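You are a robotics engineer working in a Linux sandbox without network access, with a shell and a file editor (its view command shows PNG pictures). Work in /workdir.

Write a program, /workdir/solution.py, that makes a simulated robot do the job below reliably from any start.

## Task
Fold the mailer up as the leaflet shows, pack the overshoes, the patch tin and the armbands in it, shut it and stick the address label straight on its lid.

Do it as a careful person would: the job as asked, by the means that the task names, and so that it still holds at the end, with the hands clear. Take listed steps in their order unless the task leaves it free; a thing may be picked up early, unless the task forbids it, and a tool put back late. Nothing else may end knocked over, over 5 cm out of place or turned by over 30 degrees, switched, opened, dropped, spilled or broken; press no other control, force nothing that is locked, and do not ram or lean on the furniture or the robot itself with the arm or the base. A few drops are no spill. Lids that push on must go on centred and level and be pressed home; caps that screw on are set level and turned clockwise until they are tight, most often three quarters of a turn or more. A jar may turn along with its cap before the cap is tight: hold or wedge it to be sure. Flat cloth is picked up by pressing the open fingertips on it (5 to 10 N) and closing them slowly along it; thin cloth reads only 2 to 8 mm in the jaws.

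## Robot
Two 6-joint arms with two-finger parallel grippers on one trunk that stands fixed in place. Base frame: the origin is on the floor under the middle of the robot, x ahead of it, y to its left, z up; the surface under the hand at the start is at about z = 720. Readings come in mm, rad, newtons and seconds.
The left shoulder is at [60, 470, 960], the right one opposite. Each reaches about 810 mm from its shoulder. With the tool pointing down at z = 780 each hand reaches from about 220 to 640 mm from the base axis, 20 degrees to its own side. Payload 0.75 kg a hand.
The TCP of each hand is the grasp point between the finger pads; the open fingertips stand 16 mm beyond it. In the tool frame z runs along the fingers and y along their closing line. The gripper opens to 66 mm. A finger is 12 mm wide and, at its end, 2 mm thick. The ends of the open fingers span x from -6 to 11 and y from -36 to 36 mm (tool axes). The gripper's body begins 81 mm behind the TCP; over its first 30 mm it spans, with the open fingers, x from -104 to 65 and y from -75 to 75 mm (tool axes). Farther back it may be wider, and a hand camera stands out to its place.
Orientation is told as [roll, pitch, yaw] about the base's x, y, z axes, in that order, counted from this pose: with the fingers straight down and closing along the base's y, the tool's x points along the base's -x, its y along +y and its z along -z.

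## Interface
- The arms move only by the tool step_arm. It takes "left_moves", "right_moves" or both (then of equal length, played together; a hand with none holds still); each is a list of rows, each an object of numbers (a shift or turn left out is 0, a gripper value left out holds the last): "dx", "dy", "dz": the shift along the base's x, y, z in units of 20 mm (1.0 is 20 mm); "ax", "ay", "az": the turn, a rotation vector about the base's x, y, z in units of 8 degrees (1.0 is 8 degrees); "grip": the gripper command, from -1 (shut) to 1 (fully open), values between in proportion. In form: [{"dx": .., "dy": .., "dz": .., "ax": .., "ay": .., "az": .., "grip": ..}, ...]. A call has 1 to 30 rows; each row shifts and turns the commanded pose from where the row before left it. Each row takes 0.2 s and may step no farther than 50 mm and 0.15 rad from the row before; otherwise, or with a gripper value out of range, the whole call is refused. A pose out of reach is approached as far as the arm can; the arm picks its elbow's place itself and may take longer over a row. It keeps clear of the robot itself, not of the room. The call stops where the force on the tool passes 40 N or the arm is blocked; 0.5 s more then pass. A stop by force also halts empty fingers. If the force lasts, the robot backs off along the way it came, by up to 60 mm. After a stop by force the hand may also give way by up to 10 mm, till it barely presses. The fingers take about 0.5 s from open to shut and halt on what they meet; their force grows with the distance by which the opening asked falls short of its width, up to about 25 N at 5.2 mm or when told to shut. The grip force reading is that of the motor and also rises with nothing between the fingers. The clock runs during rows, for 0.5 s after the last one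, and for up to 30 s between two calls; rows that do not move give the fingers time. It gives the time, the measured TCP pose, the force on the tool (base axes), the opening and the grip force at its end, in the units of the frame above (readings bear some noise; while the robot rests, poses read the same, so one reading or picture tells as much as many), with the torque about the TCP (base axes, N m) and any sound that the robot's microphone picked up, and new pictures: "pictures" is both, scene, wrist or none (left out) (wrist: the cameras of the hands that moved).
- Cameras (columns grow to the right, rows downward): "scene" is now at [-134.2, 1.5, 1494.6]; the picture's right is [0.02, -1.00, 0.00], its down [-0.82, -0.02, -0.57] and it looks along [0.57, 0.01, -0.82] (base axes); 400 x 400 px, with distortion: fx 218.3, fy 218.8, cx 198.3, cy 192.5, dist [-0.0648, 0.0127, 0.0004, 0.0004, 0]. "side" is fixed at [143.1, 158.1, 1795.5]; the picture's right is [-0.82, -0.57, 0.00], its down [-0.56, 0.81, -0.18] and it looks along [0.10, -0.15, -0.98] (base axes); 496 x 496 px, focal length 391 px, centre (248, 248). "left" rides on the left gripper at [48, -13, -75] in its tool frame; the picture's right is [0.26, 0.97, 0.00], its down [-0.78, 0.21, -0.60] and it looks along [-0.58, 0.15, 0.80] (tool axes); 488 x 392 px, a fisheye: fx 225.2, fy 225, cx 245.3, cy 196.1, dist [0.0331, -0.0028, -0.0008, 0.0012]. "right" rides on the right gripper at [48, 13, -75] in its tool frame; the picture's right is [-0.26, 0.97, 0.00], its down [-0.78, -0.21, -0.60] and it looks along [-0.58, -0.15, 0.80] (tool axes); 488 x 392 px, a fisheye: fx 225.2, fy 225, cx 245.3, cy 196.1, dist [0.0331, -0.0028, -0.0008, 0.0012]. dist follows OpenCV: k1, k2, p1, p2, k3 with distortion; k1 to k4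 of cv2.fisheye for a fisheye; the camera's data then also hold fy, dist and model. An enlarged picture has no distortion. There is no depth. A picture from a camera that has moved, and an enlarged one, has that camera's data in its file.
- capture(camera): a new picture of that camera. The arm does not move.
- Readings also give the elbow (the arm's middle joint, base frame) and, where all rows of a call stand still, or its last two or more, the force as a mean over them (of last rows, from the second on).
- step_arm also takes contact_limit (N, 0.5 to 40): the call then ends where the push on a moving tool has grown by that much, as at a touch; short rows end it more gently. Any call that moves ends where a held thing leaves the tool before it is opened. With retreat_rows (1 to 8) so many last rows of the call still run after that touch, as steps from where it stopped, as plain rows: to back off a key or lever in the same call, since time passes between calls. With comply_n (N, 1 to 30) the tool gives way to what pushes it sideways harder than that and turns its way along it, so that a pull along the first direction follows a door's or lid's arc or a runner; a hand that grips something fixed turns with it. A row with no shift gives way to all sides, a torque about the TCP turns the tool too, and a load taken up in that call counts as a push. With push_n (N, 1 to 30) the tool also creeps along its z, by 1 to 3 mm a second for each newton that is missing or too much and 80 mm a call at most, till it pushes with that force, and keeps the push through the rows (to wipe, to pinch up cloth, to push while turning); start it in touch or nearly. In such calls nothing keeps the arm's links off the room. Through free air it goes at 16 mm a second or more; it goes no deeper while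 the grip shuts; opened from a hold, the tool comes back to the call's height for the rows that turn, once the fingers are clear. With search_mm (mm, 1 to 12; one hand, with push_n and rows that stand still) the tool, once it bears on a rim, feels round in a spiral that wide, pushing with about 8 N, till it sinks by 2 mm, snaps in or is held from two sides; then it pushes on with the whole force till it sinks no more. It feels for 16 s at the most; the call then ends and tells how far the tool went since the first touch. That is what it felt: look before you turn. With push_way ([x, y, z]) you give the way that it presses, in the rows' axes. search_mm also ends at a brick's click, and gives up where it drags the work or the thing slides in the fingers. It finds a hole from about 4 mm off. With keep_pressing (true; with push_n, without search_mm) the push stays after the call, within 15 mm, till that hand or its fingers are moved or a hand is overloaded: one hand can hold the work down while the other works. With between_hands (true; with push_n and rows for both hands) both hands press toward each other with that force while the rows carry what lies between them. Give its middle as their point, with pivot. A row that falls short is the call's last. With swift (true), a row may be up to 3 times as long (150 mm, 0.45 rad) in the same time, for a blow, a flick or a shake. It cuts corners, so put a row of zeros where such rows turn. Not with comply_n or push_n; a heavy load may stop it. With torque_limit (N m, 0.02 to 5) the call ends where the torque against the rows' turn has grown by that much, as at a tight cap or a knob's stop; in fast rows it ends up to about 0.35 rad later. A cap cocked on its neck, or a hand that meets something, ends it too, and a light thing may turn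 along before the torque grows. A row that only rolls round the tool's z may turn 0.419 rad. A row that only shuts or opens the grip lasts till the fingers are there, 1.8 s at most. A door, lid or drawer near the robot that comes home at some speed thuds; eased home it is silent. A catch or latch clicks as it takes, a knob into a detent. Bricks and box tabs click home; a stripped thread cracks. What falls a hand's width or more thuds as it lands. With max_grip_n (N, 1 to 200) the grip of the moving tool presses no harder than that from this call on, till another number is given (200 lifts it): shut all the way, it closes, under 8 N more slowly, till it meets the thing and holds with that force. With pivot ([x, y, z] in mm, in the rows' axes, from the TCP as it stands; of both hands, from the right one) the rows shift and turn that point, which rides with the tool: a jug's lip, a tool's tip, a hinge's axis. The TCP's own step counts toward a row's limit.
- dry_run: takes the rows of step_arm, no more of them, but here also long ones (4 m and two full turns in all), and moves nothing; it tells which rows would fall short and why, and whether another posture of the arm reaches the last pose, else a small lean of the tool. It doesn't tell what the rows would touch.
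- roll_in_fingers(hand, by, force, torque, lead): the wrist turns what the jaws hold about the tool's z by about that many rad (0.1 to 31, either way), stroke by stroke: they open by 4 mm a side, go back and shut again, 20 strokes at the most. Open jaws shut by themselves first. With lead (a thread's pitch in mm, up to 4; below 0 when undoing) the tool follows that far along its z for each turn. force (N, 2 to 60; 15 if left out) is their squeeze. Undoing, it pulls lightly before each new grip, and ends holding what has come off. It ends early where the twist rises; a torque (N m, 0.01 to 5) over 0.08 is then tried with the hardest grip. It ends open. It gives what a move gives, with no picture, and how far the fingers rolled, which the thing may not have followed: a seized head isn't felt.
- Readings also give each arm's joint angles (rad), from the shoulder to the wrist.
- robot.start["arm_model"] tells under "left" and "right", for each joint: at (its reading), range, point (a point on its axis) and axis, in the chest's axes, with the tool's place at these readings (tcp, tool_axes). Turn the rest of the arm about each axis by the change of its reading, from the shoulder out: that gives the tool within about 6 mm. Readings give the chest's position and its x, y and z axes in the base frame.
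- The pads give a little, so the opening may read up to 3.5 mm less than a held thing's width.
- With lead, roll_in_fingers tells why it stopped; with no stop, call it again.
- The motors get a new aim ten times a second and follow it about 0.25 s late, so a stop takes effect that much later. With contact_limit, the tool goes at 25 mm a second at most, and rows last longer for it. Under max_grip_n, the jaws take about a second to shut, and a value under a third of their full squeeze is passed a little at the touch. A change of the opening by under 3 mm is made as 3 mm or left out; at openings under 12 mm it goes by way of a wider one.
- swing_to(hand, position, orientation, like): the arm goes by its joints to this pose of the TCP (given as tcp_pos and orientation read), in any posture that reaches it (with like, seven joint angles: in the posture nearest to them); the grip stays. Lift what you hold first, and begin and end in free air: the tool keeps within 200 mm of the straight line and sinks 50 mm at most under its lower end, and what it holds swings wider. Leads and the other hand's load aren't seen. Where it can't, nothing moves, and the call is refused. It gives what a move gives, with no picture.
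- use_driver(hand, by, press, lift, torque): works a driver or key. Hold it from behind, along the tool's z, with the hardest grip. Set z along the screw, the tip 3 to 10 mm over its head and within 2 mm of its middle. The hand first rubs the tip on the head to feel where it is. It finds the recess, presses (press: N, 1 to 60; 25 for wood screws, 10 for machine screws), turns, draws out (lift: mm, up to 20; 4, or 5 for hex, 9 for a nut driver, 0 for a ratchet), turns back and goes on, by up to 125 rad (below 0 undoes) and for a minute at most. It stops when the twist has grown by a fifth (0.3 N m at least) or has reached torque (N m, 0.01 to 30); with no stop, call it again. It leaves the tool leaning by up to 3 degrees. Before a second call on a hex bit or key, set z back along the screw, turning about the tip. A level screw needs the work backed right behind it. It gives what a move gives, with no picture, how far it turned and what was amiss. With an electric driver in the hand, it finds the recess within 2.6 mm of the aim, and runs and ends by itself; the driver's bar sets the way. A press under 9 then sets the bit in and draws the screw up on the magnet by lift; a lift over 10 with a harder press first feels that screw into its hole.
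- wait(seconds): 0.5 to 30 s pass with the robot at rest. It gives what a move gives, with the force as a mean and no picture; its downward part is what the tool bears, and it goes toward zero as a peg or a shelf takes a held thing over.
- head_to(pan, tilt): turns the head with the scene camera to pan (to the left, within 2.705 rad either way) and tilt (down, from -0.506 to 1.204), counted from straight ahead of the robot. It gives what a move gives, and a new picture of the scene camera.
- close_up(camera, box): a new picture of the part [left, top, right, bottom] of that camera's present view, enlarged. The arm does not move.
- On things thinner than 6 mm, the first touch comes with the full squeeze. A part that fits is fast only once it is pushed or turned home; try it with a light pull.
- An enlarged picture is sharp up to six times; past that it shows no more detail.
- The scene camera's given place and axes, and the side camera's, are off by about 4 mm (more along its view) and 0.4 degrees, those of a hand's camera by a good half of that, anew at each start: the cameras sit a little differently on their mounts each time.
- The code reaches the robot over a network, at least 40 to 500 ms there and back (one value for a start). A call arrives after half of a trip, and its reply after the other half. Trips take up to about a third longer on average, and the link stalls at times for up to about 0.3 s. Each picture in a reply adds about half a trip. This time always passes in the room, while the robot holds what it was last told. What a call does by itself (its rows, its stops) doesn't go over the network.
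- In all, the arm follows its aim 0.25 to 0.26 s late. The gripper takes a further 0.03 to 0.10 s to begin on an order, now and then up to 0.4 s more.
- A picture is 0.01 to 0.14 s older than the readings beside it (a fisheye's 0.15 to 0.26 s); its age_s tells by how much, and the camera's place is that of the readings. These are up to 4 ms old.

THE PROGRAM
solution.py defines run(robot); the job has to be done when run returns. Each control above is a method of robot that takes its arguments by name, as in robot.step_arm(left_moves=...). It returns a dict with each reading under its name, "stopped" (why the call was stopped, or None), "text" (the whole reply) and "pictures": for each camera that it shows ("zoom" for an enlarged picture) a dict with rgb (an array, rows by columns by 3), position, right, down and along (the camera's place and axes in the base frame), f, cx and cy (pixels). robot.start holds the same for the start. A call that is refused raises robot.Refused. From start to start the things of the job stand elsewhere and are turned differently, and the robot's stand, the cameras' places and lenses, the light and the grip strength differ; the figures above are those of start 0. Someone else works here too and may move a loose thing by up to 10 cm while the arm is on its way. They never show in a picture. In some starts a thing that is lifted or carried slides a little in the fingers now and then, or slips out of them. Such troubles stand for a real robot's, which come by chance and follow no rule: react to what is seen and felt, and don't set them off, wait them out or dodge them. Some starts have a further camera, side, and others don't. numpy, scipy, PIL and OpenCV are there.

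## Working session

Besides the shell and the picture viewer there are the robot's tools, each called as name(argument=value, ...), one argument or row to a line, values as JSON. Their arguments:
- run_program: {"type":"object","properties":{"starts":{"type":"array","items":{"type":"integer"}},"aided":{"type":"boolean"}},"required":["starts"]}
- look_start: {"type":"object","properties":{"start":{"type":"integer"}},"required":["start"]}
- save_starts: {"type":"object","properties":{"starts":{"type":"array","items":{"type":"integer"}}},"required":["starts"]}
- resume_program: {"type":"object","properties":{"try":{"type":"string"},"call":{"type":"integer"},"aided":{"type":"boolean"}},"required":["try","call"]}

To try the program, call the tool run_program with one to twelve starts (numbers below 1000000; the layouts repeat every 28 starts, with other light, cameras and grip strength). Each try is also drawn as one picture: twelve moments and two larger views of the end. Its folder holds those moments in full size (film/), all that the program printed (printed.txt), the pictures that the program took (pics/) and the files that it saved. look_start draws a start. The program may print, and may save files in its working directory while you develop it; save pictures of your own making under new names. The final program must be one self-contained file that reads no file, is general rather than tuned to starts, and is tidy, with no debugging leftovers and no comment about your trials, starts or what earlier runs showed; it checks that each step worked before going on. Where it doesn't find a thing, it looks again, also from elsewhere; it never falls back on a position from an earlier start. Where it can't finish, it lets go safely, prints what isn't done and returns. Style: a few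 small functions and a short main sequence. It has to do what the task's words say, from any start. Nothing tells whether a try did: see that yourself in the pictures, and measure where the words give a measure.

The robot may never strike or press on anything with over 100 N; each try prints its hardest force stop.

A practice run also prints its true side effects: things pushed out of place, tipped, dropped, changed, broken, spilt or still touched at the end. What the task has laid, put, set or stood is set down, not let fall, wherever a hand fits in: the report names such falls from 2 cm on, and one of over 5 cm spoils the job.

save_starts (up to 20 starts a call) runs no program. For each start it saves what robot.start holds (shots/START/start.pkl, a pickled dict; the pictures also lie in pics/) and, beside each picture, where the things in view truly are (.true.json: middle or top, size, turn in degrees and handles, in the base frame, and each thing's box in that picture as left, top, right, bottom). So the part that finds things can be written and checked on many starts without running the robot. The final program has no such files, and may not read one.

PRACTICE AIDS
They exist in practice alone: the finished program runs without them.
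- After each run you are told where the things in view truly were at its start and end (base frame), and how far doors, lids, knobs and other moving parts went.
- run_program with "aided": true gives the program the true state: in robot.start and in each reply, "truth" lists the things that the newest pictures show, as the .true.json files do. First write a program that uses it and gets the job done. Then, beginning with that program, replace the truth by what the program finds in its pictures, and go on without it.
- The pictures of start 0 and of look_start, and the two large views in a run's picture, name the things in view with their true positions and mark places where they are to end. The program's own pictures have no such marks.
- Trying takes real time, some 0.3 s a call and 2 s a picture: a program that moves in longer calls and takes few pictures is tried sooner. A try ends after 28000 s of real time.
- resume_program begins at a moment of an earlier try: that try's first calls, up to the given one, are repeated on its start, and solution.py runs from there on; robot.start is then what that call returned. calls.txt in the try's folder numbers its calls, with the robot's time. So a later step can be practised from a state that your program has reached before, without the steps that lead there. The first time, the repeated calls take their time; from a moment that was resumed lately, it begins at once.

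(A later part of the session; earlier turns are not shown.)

View /workdir/runs/107_start146/film.png

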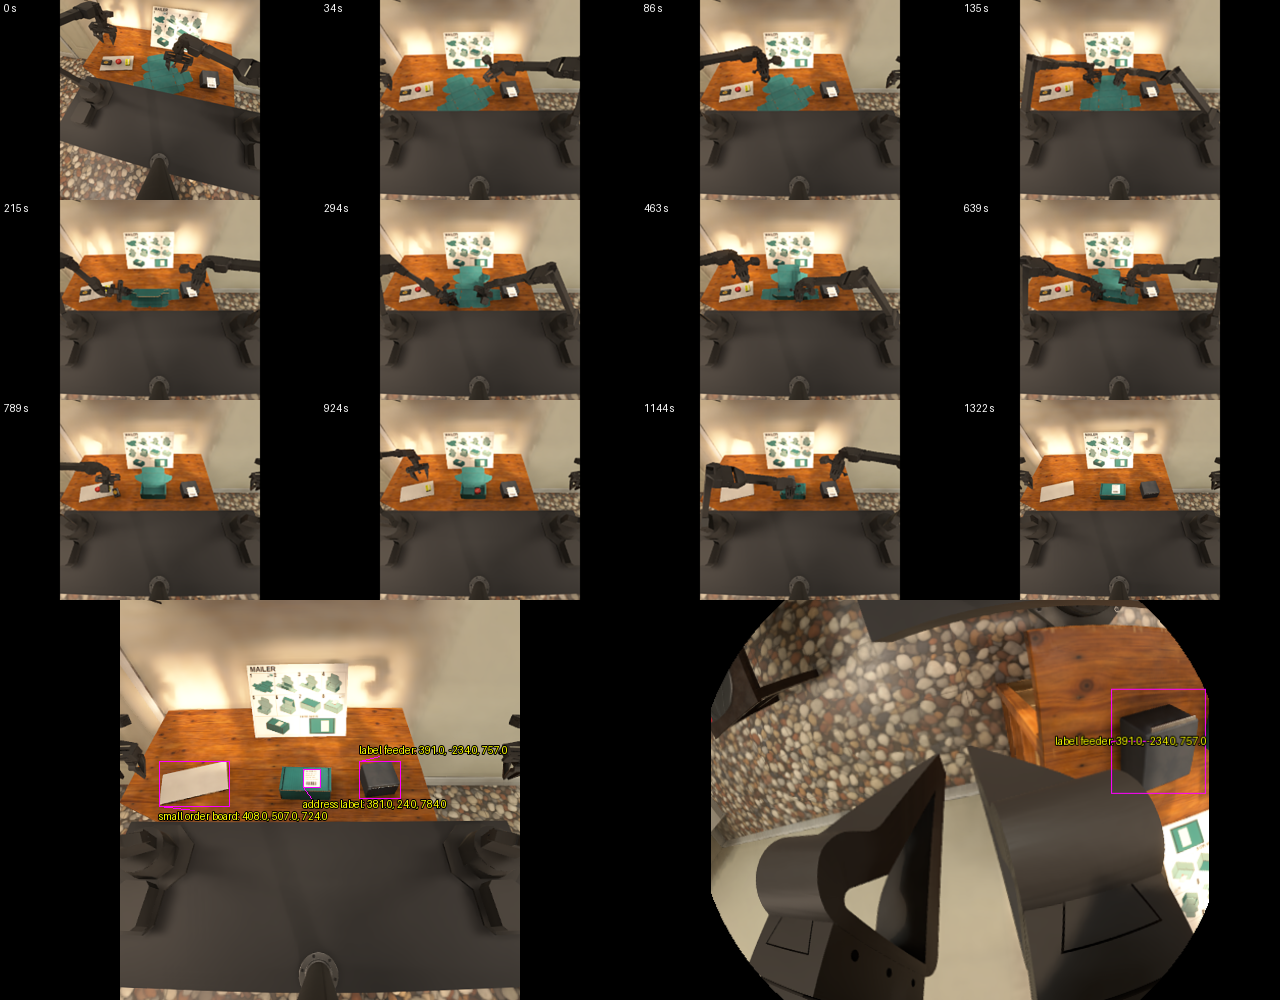

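run_program(
  starts=[1000,1001,1002,1003,1004,1005,1006,1007,1008,1009,1010,1011],
)

```text
start 1000: the program ran to its end; ended at 1189 s after 604 calls; force stops 0; side effects: none; picture: runs/108_start1000/film.png
truly, at the start (base frame, mm): mailer middle [302.0, -63.0, 721.0], turned -109.0 degrees; overshoes middle [413.0, 260.0, 737.0], turned -152.0 degrees; mailer inside top [306.0, -64.0, 723.0], turned -109.0 degrees; patch tin middle [494.0, 320.0, 737.0], turned 124.0 degrees; armbands middle [564.0, 354.0, 737.0], turned 129.0 degrees; address label middle [402.0, -432.0, 795.0], turned -129.0 degrees; mailer back wall middle [383.0, -91.0, 721.0], turned to -0.0 degrees (shut 90.0, open 0.0); mailer lid middle [462.0, -119.0, 721.0], turned to -0.0 degrees (shut 90.0, open 0.0); mailer right back ear middle [344.0, -198.0, 721.0], turned to 0.0 degrees (shut 90.0, open 0.0); mailer right lid wing middle [428.0, -218.0, 721.0], turned to 0.0 degrees (shut 90.0, open 0.0); mailer left back ear middle [419.0, 16.0, 721.0], turned to 0.0 degrees (shut 90.0, open 0.0); mailer left lid wing middle [497.0, -20.0, 721.0], turned to 0.0 degrees (shut 90.0, open 0.0); mailer tuck flap middle [538.0, -146.0, 721.0], turned to -0.0 degrees (shut 90.0, open 0.0); small order board middle [484.0, 307.0, 724.0], turned 124.0 degrees; mailer right outer wall middle [261.0, -181.0, 721.0], turned to -0.0 degrees (shut 90.0, open 0.0); mailer left outer wall middle [344.0, 55.0, 721.0], turned to -0.0 degrees (shut 90.0, open 0.0)
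truly, at the end (base frame, mm): mailer middle [381.0, 2.0, 721.0], turned -92.0 degrees; overshoes middle [388.0, -30.0, 731.0], turned 176.0 degrees; mailer inside top [385.0, 1.0, 723.0], turned -92.0 degrees; patch tin middle [387.0, -27.0, 748.0], turned 121.0 degrees; address label middle [382.0, -19.0, 784.0], turned -92.0 degrees; label feeder middle [436.0, -459.0, 757.0], turned -130.0 degrees; small order board middle [484.0, 307.0, 724.0], turned 124.0 degrees
truly, parts that move: mailer back wall turns from 90 (shut) to 0 (open) degrees: -0 at the start, -0 to 144.4 on the way, 91.1 at the end; mailer lid turns from 90 (shut) to 0 (open) degrees: -0 at the start, -3.5 to 91.5 on the way, 91.5 at the end; mailer right back ear turns from 90 (shut) to 0 (open) degrees: 0 at the start, -7.1 to 151.8 on the way, 89.5 at the end; mailer right lid wing turns from 90 (shut) to 0 (open) degrees: 0 at the start, -0.2 to 153.7 on the way, 89.5 at the end; mailer left back ear turns from 90 (shut) to 0 (open) degrees: 0 at the start, -18.6 to 149.5 on the way, 89.5 at the end; mailer left lid wing turns from 90 (shut) to 0 (open) degrees: 0 at the start, -19.2 to 152 on the way, 89.1 at the end; mailer tuck flap turns from 90 (shut) to 0 (open) degrees: -0 at the start, -0 to 128 on the way, 88.1 at the end; mailer right outer wall turns from 90 (shut) to 0 (open) degrees: -0 at the start, -0 to 90.5 on the way, 89.6 at the end
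The mailer is folded, packed, shut and labelled.

start 1001: the program ran to its end; ended at 1222 s after 604 calls; force stops 0; side effects: none; picture: runs/108_start1001/film.png
truly, at the start (base frame, mm): mailer middle [319.0, -119.0, 721.0], turned -103.0 degrees; overshoes middle [512.0, 261.0, 737.0], turned -46.0 degrees; mailer inside top [323.0, -120.0, 723.0], turned -103.0 degrees; patch tin middle [433.0, 322.0, 737.0], turned -130.0 degrees; armbands middle [380.0, 380.0, 737.0], turned -125.0 degrees; address label middle [456.0, -407.0, 795.0], turned -68.0 degrees; small order board middle [447.0, 316.0, 724.0], turned -130.0 degrees; mailer back wall middle [403.0, -138.0, 721.0], turned to -0.0 degrees (shut 90.0, open 0.0); mailer front wall middle [236.0, -100.0, 721.0], turned to 0.0 degrees (shut 90.0, open 0.0); mailer left inner wall middle [363.0, 70.0, 721.0], turned to 0.0 degrees (shut 90.0, open 0.0); mailer right outer wall middle [291.0, -241.0, 721.0], turned to -0.0 degrees (shut 90.0, open 0.0); mailer right back ear middle [375.0, -249.0, 721.0], turned to 0.0 degrees (shut 90.0, open 0.0); mailer right front ear middle [212.0, -211.0, 721.0], turned to -0.0 degrees (shut 90.0, open 0.0); mailer left outer wall middle [347.0, 3.0, 721.0], turned to -0.0 degrees (shut 90.0, open 0.0); mailer right wall top middle [283.0, -275.0, 721.0], turned to 0.0 degrees (shut 90.0, open 0.0); mailer left back ear middle [427.0, -27.0, 721.0], turned to 0.0 degrees (shut 90.0, open 0.0)
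truly, at the end (base frame, mm): mailer middle [386.0, 11.0, 721.0], turned -91.0 degrees; overshoes middle [390.0, -13.0, 731.0], turned 177.0 degrees; mailer inside top [390.0, 11.0, 723.0], turned -91.0 degrees; patch tin middle [389.0, -16.0, 748.0], turned -162.0 degrees; armbands middle [391.0, 43.0, 731.0], turned 176.0 degrees; address label middle [387.0, -7.0, 784.0], turned -91.0 degrees; label feeder middle [495.0, -390.0, 757.0], turned -68.0 degrees; small order board middle [447.0, 316.0, 724.0], turned -130.0 degrees
truly, parts that move: mailer back wall turns from 90 (shut) to 0 (open) degrees: -0 at the start, -0 to 143.6 on the way, 91.1 at the end; mailer front wall turns from 90 (shut) to 0 (open) degrees: 0 at the start, 0 to 90 on the way, 89.3 at the end; mailer left inner wall turns from 90 (shut) to 0 (open) degrees: 0 at the start, 0 to 100 on the way, 97.4 at the end; mailer right outer wall turns from 90 (shut) to 0 (open) degrees: -0 at the start, -0 to 90.5 on the way, 89.6 at the end; mailer right back ear turns from 90 (shut) to 0 (open) degrees: 0 at the start, -5.1 to 152.6 on the way, 89.5 at the end; mailer right front ear turns from 90 (shut) to 0 (open) degrees: -0 at the start, -0 to 159.4 on the way, 89.5 at the end; mailer left outer wall turns from 90 (shut) to 0 (open) degrees: -0 at the start, -0 to 94.3 on the way, 89.6 at the end; mailer right wall top turns from 90 (shut) to 0 (open) degrees: 0 at the start, 0 to 99.4 on the way, 87 at the end
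The mailer is folded, packed, shut and labelled.

start 1002: the program ran to its end; ended at 1375 s after 597 calls; force stops 0; side effects: none; picture: runs/108_start1002/film.png
truly, at the start (base frame, mm): mailer middle [331.0, 53.0, 721.0], turned -96.0 degrees; overshoes middle [395.0, 439.0, 737.0], turned 136.0 degrees; mailer inside top [335.0, 52.0, 723.0], turned -96.0 degrees; patch tin middle [476.0, 380.0, 737.0], turned 52.0 degrees; armbands middle [531.0, 324.0, 737.0], turned 57.0 degrees; address label middle [437.0, -248.0, 795.0], turned -100.0 degrees; mailer right outer wall middle [317.0, -72.0, 721.0], turned to -0.0 degrees (shut 90.0, open 0.0); mailer right back ear middle [402.0, -69.0, 721.0], turned to 0.0 degrees (shut 90.0, open 0.0); mailer right wall top middle [314.0, -106.0, 721.0], turned to 0.0 degrees (shut 90.0, open 0.0); mailer back wall middle [416.0, 43.0, 721.0], turned to -0.0 degrees (shut 90.0, open 0.0); small order board middle [461.0, 386.0, 724.0], turned 52.0 degrees; mailer right front ear middle [235.0, -51.0, 721.0], turned to -0.0 degrees (shut 90.0, open 0.0); mailer right inner wall middle [310.0, -140.0, 721.0], turned to 0.0 degrees (shut 90.0, open 0.0); mailer front wall middle [246.0, 62.0, 721.0], turned to 0.0 degrees (shut 90.0, open 0.0); mailer right lid wing middle [488.0, -70.0, 721.0], turned to 0.0 degrees (shut 90.0, open 0.0); mailer lid middle [499.0, 34.0, 721.0], turned to -0.0 degrees (shut 90.0, open 0.0)
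truly, at the end (base frame, mm): mailer middle [386.0, 9.0, 721.0], turned -92.0 degrees; overshoes middle [392.0, -18.0, 731.0], turned -2.0 degrees; mailer inside top [390.0, 9.0, 723.0], turned -92.0 degrees; patch tin middle [392.0, -19.0, 748.0], turned 20.0 degrees; armbands middle [395.0, 45.0, 731.0], turned -1.0 degrees; address label middle [388.0, -12.0, 784.0], turned -92.0 degrees; small order board middle [461.0, 386.0, 724.0], turned 52.0 degrees; label feeder middle [480.0, -255.0, 757.0], turned -100.0 degrees
truly, parts that move: mailer right outer wall turns from 90 (shut) to 0 (open) degrees: -0 at the start, -0 to 90.9 on the way, 89.6 at the end; mailer right back ear turns from 90 (shut) to 0 (open) degrees: 0 at the start, -1.7 to 150.3 on the way, 89.5 at the end; mailer right wall top turns from 90 (shut) to 0 (open) degrees: 0 at the start, 0 to 99.3 on the way, 81.5 at the end; mailer back wall turns from 90 (shut) to 0 (open) degrees: -0 at the start, -0 to 143.1 on the way, 91 at the end; mailer right front ear turns from 90 (shut) to 0 (open) degrees: -0 at the start, -0.6 to 162.4 on the way, 89.5 at the end; mailer right inner wall turns from 90 (shut) to 0 (open) degrees: 0 at the start, 0 to 110 on the way, 97.8 at the end; mailer front wall turns from 90 (shut) to 0 (open) degrees: 0 at the start, 0 to 90 on the way, 89.4 at the end; mailer right lid wing turns from 90 (shut) to 0 (open) degrees: 0 at the start, 0 to 156 on the way, 91.3 at the end
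The mailer is folded, packed, shut and labelled.

start 1003: the program ran to its end; ended at 1264 s after 607 calls; force stops 0; side effects: none; picture: runs/108_start1003/film.png
truly, at the start (base frame, mm): mailer middle [251.0, 26.0, 721.0], turned -105.0 degrees; overshoes middle [385.0, 550.0, 737.0], turned 101.0 degrees; mailer inside top [255.0, 25.0, 723.0], turned -105.0 degrees; patch tin middle [419.0, 456.0, 737.0], turned 17.0 degrees; armbands middle [433.0, 379.0, 737.0], turned 22.0 degrees; address label middle [367.0, -271.0, 795.0], turned -77.0 degrees; mailer back wall middle [334.0, 4.0, 721.0], turned to -0.0 degrees (shut 90.0, open 0.0); mailer right back ear middle [302.0, -106.0, 721.0], turned to 0.0 degrees (shut 90.0, open 0.0); mailer right outer wall middle [218.0, -94.0, 721.0], turned to -0.0 degrees (shut 90.0, open 0.0); mailer lid middle [415.0, -18.0, 721.0], turned to -0.0 degrees (shut 90.0, open 0.0); mailer front wall middle [169.0, 49.0, 721.0], turned to -0.0 degrees (shut 90.0, open 0.0); mailer right wall top middle [209.0, -128.0, 721.0], turned to 0.0 degrees (shut 90.0, open 0.0); mailer right lid wing middle [387.0, -120.0, 721.0], turned to 0.0 degrees (shut 90.0, open 0.0); mailer left back ear middle [362.0, 114.0, 721.0], turned to 0.0 degrees (shut 90.0, open 0.0); small order board middle [410.0, 469.0, 724.0], turned 17.0 degrees; mailer right front ear middle [140.0, -62.0, 721.0], turned to -0.0 degrees (shut 90.0, open 0.0)
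truly, at the end (base frame, mm): mailer middle [391.0, 20.0, 721.0], turned -92.0 degrees; overshoes middle [395.0, -7.0, 731.0], turned -1.0 degrees; mailer inside top [395.0, 20.0, 723.0], turned -92.0 degrees; patch tin middle [393.0, -10.0, 748.0], turned -45.0 degrees; armbands middle [396.0, 52.0, 731.0], turned 176.0 degrees; address label middle [395.0, -1.0, 784.0], turned -92.0 degrees; small order board middle [410.0, 469.0, 724.0], turned 17.0 degrees; label feeder middle [409.0, -261.0, 757.0], turned -77.0 degrees
truly, parts that move: mailer back wall turns from 90 (shut) to 0 (open) degrees: -0 at the start, -0 to 145.2 on the way, 91 at the end; mailer right back ear turns from 90 (shut) to 0 (open) degrees: 0 at the start, -8 to 147.8 on the way, 89.5 at the end; mailer right outer wall turns from 90 (shut) to 0 (open) degrees: -0 at the start, -0 to 90.5 on the way, 89.6 at the end; mailer lid turns from 90 (shut) to 0 (open) degrees: -0 at the start, -3.4 to 91.5 on the way, 91.5 at the end; mailer front wall turns from 90 (shut) to 0 (open) degrees: -0 at the start, -0 to 90 on the way, 89.4 at the end; mailer right wall top turns from 90 (shut) to 0 (open) degrees: 0 at the start, 0 to 99.3 on the way, 83.2 at the end; mailer right lid wing turns from 90 (shut) to 0 (open) degrees: 0 at the start, 0 to 155.5 on the way, 90.7 at the end; mailer left back ear turns from 90 (shut) to 0 (open) degrees: 0 at the start, -20.5 to 154 on the way, 89.5 at the end
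The mailer is folded, packed, shut and labelled.

start 1004: the program ran to its end; ended at 1317 s after 600 calls; force stops 0; side effects: none; picture: runs/108_start1004/film.png
truly, at the start (base frame, mm): mailer middle [281.0, 0.0, 721.0], turned -87.0 degrees; overshoes middle [562.0, 356.0, 737.0], turned -33.0 degrees; mailer inside top [285.0, 0.0, 723.0], turned -87.0 degrees; patch tin middle [471.0, 397.0, 737.0], turned -117.0 degrees; armbands middle [406.0, 441.0, 737.0], turned -112.0 degrees; address label middle [352.0, -295.0, 795.0], turned -118.0 degrees; small order board middle [486.0, 394.0, 724.0], turned -117.0 degrees; mailer back wall middle [366.0, 5.0, 721.0], turned to -0.0 degrees (shut 90.0, open 0.0); mailer front wall middle [196.0, -5.0, 721.0], turned to 0.0 degrees (shut 90.0, open 0.0); mailer left inner wall middle [270.0, 194.0, 721.0], turned to 0.0 degrees (shut 90.0, open 0.0); mailer right outer wall middle [288.0, -125.0, 721.0], turned to -0.0 degrees (shut 90.0, open 0.0); mailer left lid wing middle [444.0, 115.0, 721.0], turned to 0.0 degrees (shut 90.0, open 0.0); mailer right back ear middle [372.0, -109.0, 721.0], turned to 0.0 degrees (shut 90.0, open 0.0); mailer left back ear middle [358.0, 118.0, 721.0], turned to 0.0 degrees (shut 90.0, open 0.0); mailer right front ear middle [204.0, -119.0, 721.0], turned to -0.0 degrees (shut 90.0, open 0.0); mailer left wall top middle [272.0, 160.0, 721.0], turned to 0.0 degrees (shut 90.0, open 0.0)
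truly, at the end (base frame, mm): mailer middle [392.0, 16.0, 721.0], turned -91.0 degrees; overshoes middle [391.0, -8.0, 731.0], turned -3.0 degrees; patch tin middle [395.0, -11.0, 748.0], turned -148.0 degrees; armbands middle [394.0, 54.0, 731.0], turned 178.0 degrees; address label middle [392.0, -5.0, 784.0], turned -91.0 degrees; label feeder middle [390.0, -315.0, 757.0], turned -118.0 degrees; small order board middle [486.0, 394.0, 724.0], turned -117.0 degrees
truly, parts that move: mailer back wall turns from 90 (shut) to 0 (open) degrees: -0 at the start, -0 to 144.1 on the way, 91.1 at the end; mailer front wall turns from 90 (shut) to 0 (open) degrees: 0 at the start, 0 to 90 on the way, 89.3 at the end; mailer left inner wall turns from 90 (shut) to 0 (open) degrees: 0 at the start, 0 to 108.6 on the way, 96.8 at the end; mailer right outer wall turns from 90 (shut) to 0 (open) degrees: -0 at the start, -0.7 to 90.7 on the way, 89.6 at the end; mailer left lid wing turns from 90 (shut) to 0 (open) degrees: 0 at the start, -18.8 to 151 on the way, 89.1 at the end; mailer right back ear turns from 90 (shut) to 0 (open) degrees: 0 at the start, -6 to 149.9 on the way, 89.5 at the end; mailer left back ear turns from 90 (shut) to 0 (open) degrees: 0 at the start, -17.7 to 150 on the way, 89.5 at the end; mailer right front ear turns from 90 (shut) to 0 (open) degrees: -0 at the start, -1.3 to 165 on the way, 89.5 at the end
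The mailer is folded, packed, shut and labelled.

start 1005: the program ran to its end; ended at 1289 s after 601 calls; force stops 0; side effects: none; picture: runs/108_start1005/film.png
truly, at the start (base frame, mm): mailer middle [279.0, 100.0, 721.0], turned -53.0 degrees; overshoes middle [428.0, 486.0, 737.0], turned 3.0 degrees; mailer inside top [282.0, 102.0, 723.0], turned -53.0 degrees; patch tin middle [330.0, 466.0, 737.0], turned -81.0 degrees; armbands middle [251.0, 463.0, 737.0], turned -76.0 degrees; address label middle [390.0, -278.0, 795.0], turned -51.0 degrees; small order board middle [344.0, 473.0, 724.0], turned -81.0 degrees; mailer front wall middle [211.0, 48.0, 721.0], turned to 0.0 degrees (shut 90.0, open 0.0); mailer right outer wall middle [354.0, 0.0, 721.0], turned to -0.0 degrees (shut 90.0, open 0.0); mailer right front ear middle [281.0, -42.0, 721.0], turned to -0.0 degrees (shut 90.0, open 0.0); mailer right wall top middle [375.0, -27.0, 721.0], turned to 0.0 degrees (shut 90.0, open 0.0); mailer back wall middle [347.0, 152.0, 721.0], turned to -0.0 degrees (shut 90.0, open 0.0); mailer right back ear middle [415.0, 60.0, 721.0], turned to 0.0 degrees (shut 90.0, open 0.0); mailer right inner wall middle [396.0, -55.0, 721.0], turned to 0.0 degrees (shut 90.0, open 0.0); mailer left front ear middle [143.0, 139.0, 721.0], turned to -0.0 degrees (shut 90.0, open 0.0); mailer left outer wall middle [203.0, 199.0, 721.0], turned to -0.0 degrees (shut 90.0, open 0.0)
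truly, at the end (base frame, mm): mailer middle [377.0, 41.0, 721.0], turned -90.0 degrees; overshoes middle [384.0, 16.0, 731.0], turned 179.0 degrees; patch tin middle [385.0, 13.0, 748.0], turned -172.0 degrees; armbands middle [379.0, 76.0, 731.0], turned -178.0 degrees; address label middle [380.0, 23.0, 784.0], turned -90.0 degrees; small order board middle [344.0, 473.0, 724.0], turned -81.0 degrees; label feeder middle [423.0, -251.0, 757.0], turned -52.0 degrees
truly, parts that move: mailer front wall turns from 90 (shut) to 0 (open) degrees: 0 at the start, 0 to 89.9 on the way, 89.4 at the end; mailer right outer wall turns from 90 (shut) to 0 (open) degrees: -0 at the start, -0 to 90.6 on the way, 89.6 at the end; mailer right front ear turns from 90 (shut) to 0 (open) degrees: -0 at the start, -0 to 161.6 on the way, 89.5 at the end; mailer right wall top turns from 90 (shut) to 0 (open) degrees: 0 at the start, 0 to 99.2 on the way, 82.4 at the end; mailer back wall turns from 90 (shut) to 0 (open) degrees: -0 at the start, -0 to 144.4 on the way, 91 at the end; mailer right back ear turns from 90 (shut) to 0 (open) degrees: 0 at the start, -6.6 to 146.2 on the way, 89.5 at the end; mailer right inner wall turns from 90 (shut) to 0 (open) degrees: 0 at the start, -0.1 to 110.4 on the way, 96.9 at the end; mailer left front ear turns from 90 (shut) to 0 (open) degrees: -0 at the start, -0 to 160.6 on the way, 89.5 at the end
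The mailer is folded, packed, shut and labelled.

start 1006: the program ran to its end; ended at 1230 s after 593 calls; force stops 0; side effects: none; picture: runs/108_start1006/film.png
truly, at the start (base frame, mm): mailer middle [273.0, 14.0, 721.0], turned -62.0 degrees; overshoes middle [466.0, 433.0, 737.0], turned 6.0 degrees; mailer inside top [277.0, 16.0, 723.0], turned -62.0 degrees; patch tin middle [369.0, 408.0, 737.0], turned -78.0 degrees; armbands middle [291.0, 401.0, 737.0], turned -73.0 degrees; address label middle [392.0, -356.0, 795.0], turned -97.0 degrees; small order board middle [383.0, 416.0, 724.0], turned -78.0 degrees; mailer back wall middle [349.0, 53.0, 721.0], turned to -0.0 degrees (shut 90.0, open 0.0); mailer front wall middle [198.0, -26.0, 721.0], turned to 0.0 degrees (shut 90.0, open 0.0); mailer right outer wall middle [331.0, -97.0, 721.0], turned to -0.0 degrees (shut 90.0, open 0.0); mailer right back ear middle [400.0, -48.0, 721.0], turned to 0.0 degrees (shut 90.0, open 0.0); mailer left lid wing middle [375.0, 186.0, 721.0], turned to 0.0 degrees (shut 90.0, open 0.0); mailer left outer wall middle [215.0, 124.0, 721.0], turned to -0.0 degrees (shut 90.0, open 0.0); mailer left back ear middle [295.0, 153.0, 721.0], turned to 0.0 degrees (shut 90.0, open 0.0); mailer right front ear middle [251.0, -126.0, 721.0], turned to -0.0 degrees (shut 90.0, open 0.0); mailer right wall top middle [347.0, -128.0, 721.0], turned to 0.0 degrees (shut 90.0, open 0.0)
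truly, at the end (base frame, mm): mailer middle [390.0, 7.0, 721.0], turned -92.0 degrees; overshoes middle [394.0, -22.0, 731.0], turned -4.0 degrees; mailer inside top [394.0, 7.0, 723.0], turned -92.0 degrees; patch tin middle [392.0, -23.0, 748.0], turned -140.0 degrees; armbands middle [388.0, 41.0, 731.0], turned 176.0 degrees; address label middle [392.0, -14.0, 784.0], turned -92.0 degrees; small order board middle [383.0, 416.0, 724.0], turned -78.0 degrees; label feeder middle [434.0, -361.0, 757.0], turned -97.0 degrees
truly, parts that move: mailer back wall turns from 90 (shut) to 0 (open) degrees: -0 at the start, -0 to 143.2 on the way, 91 at the end; mailer front wall turns from 90 (shut) to 0 (open) degrees: 0 at the start, 0 to 89.9 on the way, 89.4 at the end; mailer right outer wall turns from 90 (shut) to 0 (open) degrees: -0 at the start, -0 to 90.6 on the way, 89.6 at the end; mailer right back ear turns from 90 (shut) to 0 (open) degrees: 0 at the start, -1.5 to 149.7 on the way, 89.5 at the end; mailer left lid wing turns from 90 (shut) to 0 (open) degrees: 0 at the start, -18.6 to 150.9 on the way, 89.1 at the end; mailer left outer wall turns from 90 (shut) to 0 (open) degrees: -0 at the start, -0 to 91 on the way, 89.6 at the end; mailer left back ear turns from 90 (shut) to 0 (open) degrees: 0 at the start, -14.9 to 150.1 on the way, 89.5 at the end; mailer right front ear turns from 90 (shut) to 0 (open) degrees: -0 at the start, -0 to 161.2 on the way, 89.5 at the end
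The mailer is folded, packed, shut and labelled.

start 1007: the program ran to its end; ended at 1210 s after 630 calls; force stops 1, the hardest at 40 N; side effects: none; picture: runs/108_start1007/film.png
truly, at the start (base frame, mm): mailer middle [290.0, 171.0, 721.0], turned -113.0 degrees; overshoes middle [305.0, 523.0, 737.0], turned 177.0 degrees; mailer inside top [293.0, 169.0, 723.0], turned -113.0 degrees; patch tin middle [404.0, 534.0, 737.0], turned 93.0 degrees; armbands middle [483.0, 529.0, 737.0], turned 98.0 degrees; address label middle [396.0, -241.0, 795.0], turned -63.0 degrees; mailer right back ear middle [323.0, 33.0, 721.0], turned to 0.0 degrees (shut 90.0, open 0.0); mailer right lid wing middle [405.0, 7.0, 721.0], turned to 0.0 degrees (shut 90.0, open 0.0); mailer left front ear middle [257.0, 308.0, 721.0], turned to -0.0 degrees (shut 90.0, open 0.0); mailer right outer wall middle [241.0, 55.0, 721.0], turned to -0.0 degrees (shut 90.0, open 0.0); mailer right wall top middle [227.0, 23.0, 721.0], turned to 0.0 degrees (shut 90.0, open 0.0); mailer back wall middle [368.0, 137.0, 721.0], turned to -0.0 degrees (shut 90.0, open 0.0); mailer lid middle [446.0, 104.0, 721.0], turned to -0.0 degrees (shut 90.0, open 0.0); mailer left inner wall middle [366.0, 349.0, 721.0], turned to 0.0 degrees (shut 90.0, open 0.0); mailer left wall top middle [352.0, 318.0, 721.0], turned to 0.0 degrees (shut 90.0, open 0.0); mailer right inner wall middle [214.0, -8.0, 721.0], turned to 0.0 degrees (shut 90.0, open 0.0)
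truly, at the end (base frame, mm): mailer middle [385.0, 53.0, 721.0], turned -92.0 degrees; overshoes middle [390.0, 24.0, 731.0], turned -2.0 degrees; mailer inside top [389.0, 53.0, 723.0], turned -92.0 degrees; patch tin middle [392.0, 23.0, 748.0], turned 2.0 degrees; armbands middle [387.0, 83.0, 731.0], turned -1.0 degrees; address label middle [386.0, 33.0, 784.0], turned -92.0 degrees; small order board middle [390.0, 528.0, 724.0], turned 93.0 degrees; label feeder middle [434.0, -222.0, 757.0], turned -63.0 degrees
truly, parts that move: mailer right back ear turns from 90 (shut) to 0 (open) degrees: 0 at the start, -8.1 to 154.8 on the way, 89.5 at the end; mailer right lid wing turns from 90 (shut) to 0 (open) degrees: 0 at the start, -0.6 to 155.8 on the way, 90.8 at the end; mailer left front ear turns from 90 (shut) to 0 (open) degrees: -0 at the start, -0 to 161.3 on the way, 89.5 at the end; mailer right outer wall turns from 90 (shut) to 0 (open) degrees: -0 at the start, -0 to 90.5 on the way, 89.6 at the end; mailer right wall top turns from 90 (shut) to 0 (open) degrees: 0 at the start, 0 to 99.5 on the way, 82.7 at the end; mailer back wall turns from 90 (shut) to 0 (open) degrees: -0 at the start, -0 to 145.5 on the way, 91.1 at the end; mailer lid turns from 90 (shut) to 0 (open) degrees: -0 at the start, -3.1 to 91.5 on the way, 91.5 at the end; mailer left inner wall turns from 90 (shut) to 0 (open) degrees: 0 at the start, 0 to 100.1 on the way, 97.4 at the end
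Trying to stand the front wall up: the arm was stopped: stopped in row 2 (right hand): the force on the tool passed its limit at 40 N (the readings are from after the stop); the commanded pose is now the measured one.
The mailer is folded, packed, shut and labelled.

start 1008: the program ran to its end; ended at 1302 s after 614 calls; force stops 0; side effects: none; picture: runs/108_start1008/film.png
truly, at the start (base frame, mm): mailer middle [258.0, 1.0, 721.0], turned -108.0 degrees; overshoes middle [443.0, 278.0, 737.0], turned -86.0 degrees; mailer inside top [262.0, 0.0, 723.0], turned -108.0 degrees; patch tin middle [421.0, 375.0, 737.0], turned -170.0 degrees; armbands middle [418.0, 454.0, 737.0], turned -165.0 degrees; address label middle [341.0, -360.0, 795.0], turned -108.0 degrees; mailer back wall middle [339.0, -25.0, 721.0], turned to -0.0 degrees (shut 90.0, open 0.0); mailer lid middle [419.0, -51.0, 721.0], turned to -0.0 degrees (shut 90.0, open 0.0); mailer right back ear middle [303.0, -133.0, 721.0], turned to 0.0 degrees (shut 90.0, open 0.0); mailer right lid wing middle [387.0, -151.0, 721.0], turned to 0.0 degrees (shut 90.0, open 0.0); mailer left back ear middle [373.0, 83.0, 721.0], turned to 0.0 degrees (shut 90.0, open 0.0); mailer left lid wing middle [452.0, 49.0, 721.0], turned to 0.0 degrees (shut 90.0, open 0.0); mailer tuck flap middle [495.0, -76.0, 721.0], turned to -0.0 degrees (shut 90.0, open 0.0); mailer right outer wall middle [219.0, -117.0, 721.0], turned to -0.0 degrees (shut 90.0, open 0.0); mailer left outer wall middle [297.0, 120.0, 721.0], turned to -0.0 degrees (shut 90.0, open 0.0); mailer right wall top middle [208.0, -150.0, 721.0], turned to 0.0 degrees (shut 90.0, open 0.0)
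truly, at the end (base frame, mm): mailer middle [380.0, 15.0, 721.0], turned -93.0 degrees; overshoes middle [381.0, -12.0, 731.0], turned -3.0 degrees; mailer inside top [384.0, 15.0, 723.0], turned -93.0 degrees; patch tin middle [380.0, -16.0, 748.0], turned 127.0 degrees; armbands middle [383.0, 45.0, 731.0], turned -1.0 degrees; address label middle [380.0, -5.0, 784.0], turned -92.0 degrees; label feeder middle [381.0, -373.0, 757.0], turned -108.0 degrees; small order board middle [428.0, 361.0, 724.0], turned -170.0 degrees
truly, parts that move: mailer back wall turns from 90 (shut) to 0 (open) degrees: -0 at the start, -0 to 143.8 on the way, 91.1 at the end; mailer lid turns from 90 (shut) to 0 (open) degrees: -0 at the start, -3.2 to 91.5 on the way, 91.4 at the end; mailer right back ear turns from 90 (shut) to 0 (open) degrees: 0 at the start, -5.5 to 153 on the way, 89.5 at the end; mailer right lid wing turns from 90 (shut) to 0 (open) degrees: 0 at the start, 0 to 155.4 on the way, 90.8 at the end; mailer left back ear turns from 90 (shut) to 0 (open) degrees: 0 at the start, -17.1 to 152.9 on the way, 89.5 at the end; mailer left lid wing turns from 90 (shut) to 0 (open) degrees: 0 at the start, -19.1 to 155 on the way, 90.5 at the end; mailer tuck flap turns from 90 (shut) to 0 (open) degrees: -0 at the start, -0 to 131 on the way, 88.2 at the end; mailer right outer wall turns from 90 (shut) to 0 (open) degrees: -0 at the start, -0 to 90.5 on the way, 89.6 at the end
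The mailer is folded, packed, shut and labelled.

start 1009: the program ran to its end; ended at 1258 s after 621 calls; force stops 0; side effects: none; picture: runs/108_start1009/film.png
truly, at the start (base frame, mm): mailer middle [307.0, 70.0, 721.0], turned -112.0 degrees; overshoes middle [426.0, 524.0, 737.0], turned 160.0 degrees; mailer inside top [311.0, 68.0, 723.0], turned -112.0 degrees; patch tin middle [525.0, 505.0, 737.0], turned 76.0 degrees; armbands middle [598.0, 477.0, 737.0], turned 81.0 degrees; address label middle [452.0, -229.0, 795.0], turned -79.0 degrees; mailer right outer wall middle [260.0, -46.0, 721.0], turned to -0.0 degrees (shut 90.0, open 0.0); mailer back wall middle [386.0, 37.0, 721.0], turned to -0.0 degrees (shut 90.0, open 0.0); mailer right back ear middle [342.0, -67.0, 721.0], turned to 0.0 degrees (shut 90.0, open 0.0); mailer front wall middle [228.0, 102.0, 721.0], turned to 0.0 degrees (shut 90.0, open 0.0); mailer right wall top middle [247.0, -78.0, 721.0], turned to 0.0 degrees (shut 90.0, open 0.0); mailer right front ear middle [186.0, -4.0, 721.0], turned to -0.0 degrees (shut 90.0, open 0.0); mailer right inner wall middle [234.0, -110.0, 721.0], turned to 0.0 degrees (shut 90.0, open 0.0); mailer lid middle [464.0, 6.0, 721.0], turned to -0.0 degrees (shut 90.0, open 0.0); mailer right lid wing middle [424.0, -92.0, 721.0], turned to 0.0 degrees (shut 90.0, open 0.0); mailer left outer wall middle [354.0, 185.0, 721.0], turned to -0.0 degrees (shut 90.0, open 0.0)
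truly, at the end (base frame, mm): mailer middle [384.0, 33.0, 721.0], turned -90.0 degrees; overshoes middle [393.0, 2.0, 731.0], turned 1.0 degrees; mailer inside top [388.0, 33.0, 723.0], turned -90.0 degrees; patch tin middle [391.0, 3.0, 748.0], turned 47.0 degrees; armbands middle [391.0, 65.0, 731.0], turned 0.0 degrees; address label middle [388.0, 11.0, 784.0], turned -90.0 degrees; small order board middle [509.0, 504.0, 724.0], turned 76.0 degrees
truly, parts that move: mailer right outer wall turns from 90 (shut) to 0 (open) degrees: -0 at the start, -0 to 90.5 on the way, 89.6 at the end; mailer back wall turns from 90 (shut) to 0 (open) degrees: -0 at the start, -0 to 144.9 on the way, 91 at the end; mailer right back ear turns from 90 (shut) to 0 (open) degrees: 0 at the start, -7.7 to 150.4 on the way, 89.5 at the end; mailer front wall turns from 90 (shut) to 0 (open) degrees: 0 at the start, 0 to 89.9 on the way, 89.4 at the end; mailer right wall top turns from 90 (shut) to 0 (open) degrees: 0 at the start, -0.1 to 99.5 on the way, 81.7 at the end; mailer right front ear turns from 90 (shut) to 0 (open) degrees: -0 at the start, -0 to 159.6 on the way, 89.5 at the end; mailer right inner wall turns from 90 (shut) to 0 (open) degrees: 0 at the start, -0.1 to 99.7 on the way, 97.6 at the end; mailer lid turns from 90 (shut) to 0 (open) degrees: -0 at the start, -3.3 to 91.5 on the way, 91.5 at the end
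The mailer is folded, packed, shut and labelled.

start 1010: the program ran to its end; ended at 1184 s after 608 calls; force stops 0; side effects: none; picture: runs/108_start1010/film.png
truly, at the start (base frame, mm): mailer middle [314.0, -65.0, 721.0], turned -97.0 degrees; overshoes middle [429.0, 435.0, 737.0], turned 122.0 degrees; mailer inside top [318.0, -65.0, 723.0], turned -97.0 degrees; patch tin middle [494.0, 359.0, 737.0], turned 38.0 degrees; armbands middle [534.0, 291.0, 737.0], turned 43.0 degrees; address label middle [397.0, -398.0, 795.0], turned -89.0 degrees; mailer front wall middle [229.0, -54.0, 721.0], turned to 0.0 degrees (shut 90.0, open 0.0); mailer back wall middle [399.0, -75.0, 721.0], turned to -0.0 degrees (shut 90.0, open 0.0); mailer left front ear middle [244.0, 58.0, 721.0], turned to -0.0 degrees (shut 90.0, open 0.0); mailer left outer wall middle [329.0, 60.0, 721.0], turned to -0.0 degrees (shut 90.0, open 0.0); mailer right front ear middle [217.0, -167.0, 721.0], turned to -0.0 degrees (shut 90.0, open 0.0); mailer right outer wall middle [299.0, -189.0, 721.0], turned to -0.0 degrees (shut 90.0, open 0.0); mailer left wall top middle [333.0, 94.0, 721.0], turned to 0.0 degrees (shut 90.0, open 0.0); mailer left back ear middle [411.0, 38.0, 721.0], turned to 0.0 degrees (shut 90.0, open 0.0); mailer right back ear middle [384.0, -188.0, 721.0], turned to 0.0 degrees (shut 90.0, open 0.0); mailer right wall top middle [295.0, -223.0, 721.0], turned to 0.0 degrees (shut 90.0, open 0.0)
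truly, at the end (base frame, mm): mailer middle [383.0, 11.0, 721.0], turned -94.0 degrees; overshoes middle [382.0, -15.0, 731.0], turned -4.0 degrees; mailer inside top [387.0, 11.0, 723.0], turned -94.0 degrees; patch tin middle [387.0, -19.0, 748.0], turned 5.0 degrees; armbands middle [393.0, 41.0, 731.0], turned -4.0 degrees; address label middle [384.0, -10.0, 784.0], turned -94.0 degrees; label feeder middle [439.0, -397.0, 757.0], turned -89.0 degrees; small order board middle [481.0, 368.0, 724.0], turned 38.0 degrees
truly, parts that move: mailer front wall turns from 90 (shut) to 0 (open) degrees: 0 at the start, 0 to 90.1 on the way, 89.3 at the end; mailer back wall turns from 90 (shut) to 0 (open) degrees: -0 at the start, -0 to 144.6 on the way, 91.1 at the end; mailer left front ear turns from 90 (shut) to 0 (open) degrees: -0 at the start, -0 to 156.8 on the way, 89.5 at the end; mailer left outer wall turns from 90 (shut) to 0 (open) degrees: -0 at the start, -0 to 94.4 on the way, 89.6 at the end; mailer right front ear turns from 90 (shut) to 0 (open) degrees: -0 at the start, -0 to 159.7 on the way, 89.5 at the end; mailer right outer wall turns from 90 (shut) to 0 (open) degrees: -0 at the start, -0 to 90.5 on the way, 89.6 at the end; mailer left wall top turns from 90 (shut) to 0 (open) degrees: 0 at the start, 0 to 92.5 on the way, 82.4 at the end; mailer left back ear turns from 90 (shut) to 0 (open) degrees: 0 at the start, -18.9 to 152.1 on the way, 89.5 at the end
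The mailer is folded, packed, shut and labelled.

start 1011: the program ran to its end; ended at 1146 s after 596 calls; force stops 0; side effects: none; picture: runs/108_start1011/film.png
truly, at the start (base frame, mm): mailer middle [294.0, -15.0, 721.0], turned -81.0 degrees; overshoes middle [373.0, 239.0, 737.0], turned -134.0 degrees; mailer inside top [298.0, -15.0, 723.0], turned -81.0 degrees; patch tin middle [430.0, 321.0, 737.0], turned 142.0 degrees; armbands middle [486.0, 377.0, 737.0], turned 147.0 degrees; address label middle [346.0, -404.0, 795.0], turned -125.0 degrees; small order board middle [425.0, 306.0, 724.0], turned 142.0 degrees; mailer back wall middle [379.0, -1.0, 721.0], turned to -0.0 degrees (shut 90.0, open 0.0); mailer right back ear middle [396.0, -114.0, 721.0], turned to 0.0 degrees (shut 90.0, open 0.0); mailer right outer wall middle [315.0, -139.0, 721.0], turned to -0.0 degrees (shut 90.0, open 0.0); mailer right wall top middle [320.0, -173.0, 721.0], turned to 0.0 degrees (shut 90.0, open 0.0); mailer right lid wing middle [479.0, -91.0, 721.0], turned to 0.0 degrees (shut 90.0, open 0.0); mailer lid middle [461.0, 12.0, 721.0], turned to -0.0 degrees (shut 90.0, open 0.0); mailer front wall middle [210.0, -29.0, 721.0], turned to -0.0 degrees (shut 90.0, open 0.0); mailer right front ear middle [230.0, -141.0, 721.0], turned to -0.0 degrees (shut 90.0, open 0.0); mailer right inner wall middle [326.0, -207.0, 721.0], turned to 0.0 degrees (shut 90.0, open 0.0)
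truly, at the end (base frame, mm): mailer middle [397.0, 18.0, 721.0], turned -92.0 degrees; overshoes middle [401.0, -11.0, 731.0], turned 180.0 degrees; mailer inside top [401.0, 18.0, 723.0], turned -92.0 degrees; patch tin middle [401.0, -12.0, 748.0], turned 110.0 degrees; armbands middle [402.0, 52.0, 731.0], turned -3.0 degrees; address label middle [399.0, -2.0, 784.0], turned -92.0 degrees; label feeder middle [382.0, -427.0, 757.0], turned -125.0 degrees; small order board middle [425.0, 306.0, 724.0], turned 142.0 degrees
truly, parts that move: mailer back wall turns from 90 (shut) to 0 (open) degrees: -0 at the start, -0 to 144.7 on the way, 91 at the end; mailer right back ear turns from 90 (shut) to 0 (open) degrees: 0 at the start, -7.2 to 148.9 on the way, 89.5 at the end; mailer right outer wall turns from 90 (shut) to 0 (open) degrees: -0 at the start, -0 to 90.5 on the way, 89.6 at the end; mailer right wall top turns from 90 (shut) to 0 (open) degrees: 0 at the start, 0 to 99.5 on the way, 81.9 at the end; mailer right lid wing turns from 90 (shut) to 0 (open) degrees: 0 at the start, -0.1 to 155 on the way, 90.3 at the end; mailer lid turns from 90 (shut) to 0 (open) degrees: -0 at the start, -3.3 to 91.5 on the way, 91.5 at the end; mailer front wall turns from 90 (shut) to 0 (open) degrees: -0 at the start, -0 to 89.7 on the way, 89.4 at the end; mailer right front ear turns from 90 (shut) to 0 (open) degrees: -0 at the start, -0 to 159.3 on the way, 89.5 at the end
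The mailer is folded, packed, shut and labelled.
```

```bash
cd /workdir; awk '/CHECKPOINT s1$/,/CHECKPOINT s2$/' runs/108_start1007/notes.txt | cut -c1-200; cat tools/calls.py; python3 tools/near.py 108 | sed 's/roll_side:[^;]*;//g'
```

```text
[146] CHECKPOINT s1
[151] SEE approach [379.  71. -99.] moved [-0.  0. -0.] err  doubt 33 back:87/
[154] SEE lift_front_wall [379.  71. -99.] moved [-0. -0.  0.] err  doubt 33 back:86/
[157] push [137.1 -78.3   0.5] 2.3 1
[158] 15 [136.1 -78.2  11.6] 1.8
[159] pried [119.2 -77.7  38.1] [-0.1  3.6 -9.9] 60.5
[161] SEE pry [379.  71. -99.] moved [ 0. -0. -0.] err  doubt 48 left front ear:17/ back:87/
[168] SEE approach [377.  59. -98.] moved [ -2. -12.   0.] err  doubt 64 back:85/
[171] SEE hold_base [377.  58. -98.] moved [-0. -0.  0.] err  doubt 61 back:84/
[173] pinched [ 96.2 -97.3  12.8] [-6.9  4.9  6.6] 1.8
[175] lifted [ 96.6 -66.8  45.4] [-13.4   2.   -0.1] 5.5
[177]   TEXT ['stopped in row 2 (right hand): the force on the tool passed its limit at 40']
[177] AGAIN lift_front_wall:1350>grip:343>send:242 the arm was stopped: stopped in row 2 (right hand): the force on the tool passed its limit at 40 N (the readings are from after the stop); the comman
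[188] SEE attempt [380.  59. -96.] moved [3. 1. 2.] err  doubt 74 front:18/ left front ear:29/ back:81/
[192] SEE approach [380.  59. -97.] moved [-0. -0. -0.] err  doubt 61 back:81/ front:18/
[195] SEE hold_base [380.  59. -97.] moved [0. 0. 0.] err  doubt 56 back:81/ front:18/
[201] up [ 41.6 -51.3  41.6] [-14.2   8.4   4.3] 41.0
[205] SEE raise_front_wall [379.  56. -98.] moved [-1. -3. -1.] err  doubt 35 front:47/ back:81/
[205] CHECKPOINT s2
"""calls.py RUN a b hand : readings of calls a..b"""
import pickle,sys,numpy as np,re
np.set_printoptions(precision=1,suppress=True,linewidth=200)
d='/workdir/runs/'+sys.argv[1]; L=pickle.load(open(d+'/log.pkl','rb')); a,b=int(sys.argv[2]),int(sys.argv[3])
base=int(sys.argv[5]) if len(sys.argv)>5 else 0
for k in range(a,b+1):
    n,kw,r,t=L[k-1-base]; h=sys.argv[4]
    if h+'_force' in r: print(k,n,{x[0]:len(v) for x,v in kw.items() if 'moves' in x},np.array(r[h+'_tcp_pos']),np.array(r[h+'_force']),np.array2string(np.delete(r[h+'_joint angles'],2),precision=2),r[h+'_opening'],*[l[:260] for l in r['text'].split('\n') if 'reach' in l or l.startswith('stopped')])
108_start1000 [ 441. -452. -129.]   s13:R finger-feeder 1@519
108_start1001 [ 498. -387.  -68.]   s7:L d405-leaflet 2@350; s13:R finger-feeder 1@522
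108_start1002 [ 479. -253. -100.] fold_ear:R fish-feeder 2@175;    s13:R finger-feeder 0@518
108_start1003 [ 407. -259.  -77.] pry:R d405-L rail 4@92; pry:L rail-R d405 5@92;   s13:R finger-feeder 2@527
108_start1004 [ 392. -315. -118.]   s13:R finger-feeder 1@516
108_start1005 [ 423. -252.  -52.] crease_back_wall:L rail-leaflet 5@101; fold_ear:R fish-feeder 3@175;   s9:L rail-deck 0@408; s13:R finger-feeder 1@518
108_start1006 [ 434. -359.  -97.]   s13:R finger-feeder 3@513
108_start1007 [ 432. -220.  -63.] pry:R d405-L rail 6@101; pry:L rail-R d405 6@101; crease_back_wall:L rail-leaflet 5@124; fold_ear:R fish-feeder -3@214;   s13:R finger-feeder 1@549
108_start1008 [ 381. -372. -108.]   s13:R finger-feeder 3@533
108_start1009 [ 488. -220.  -79.] pry:R d405-L rail 5@100; pry:L rail-R d405 6@100; fold_ear:R fish-feeder -2@197;   s13:R finger-feeder 4@535
108_start1010 [ 440. -394.  -89.]   s13:R finger-feeder 2@524
108_start1011 [ 376. -427. -125.]   s13:R finger-feeder 0@517; s13:R rail-deck 4@512
```

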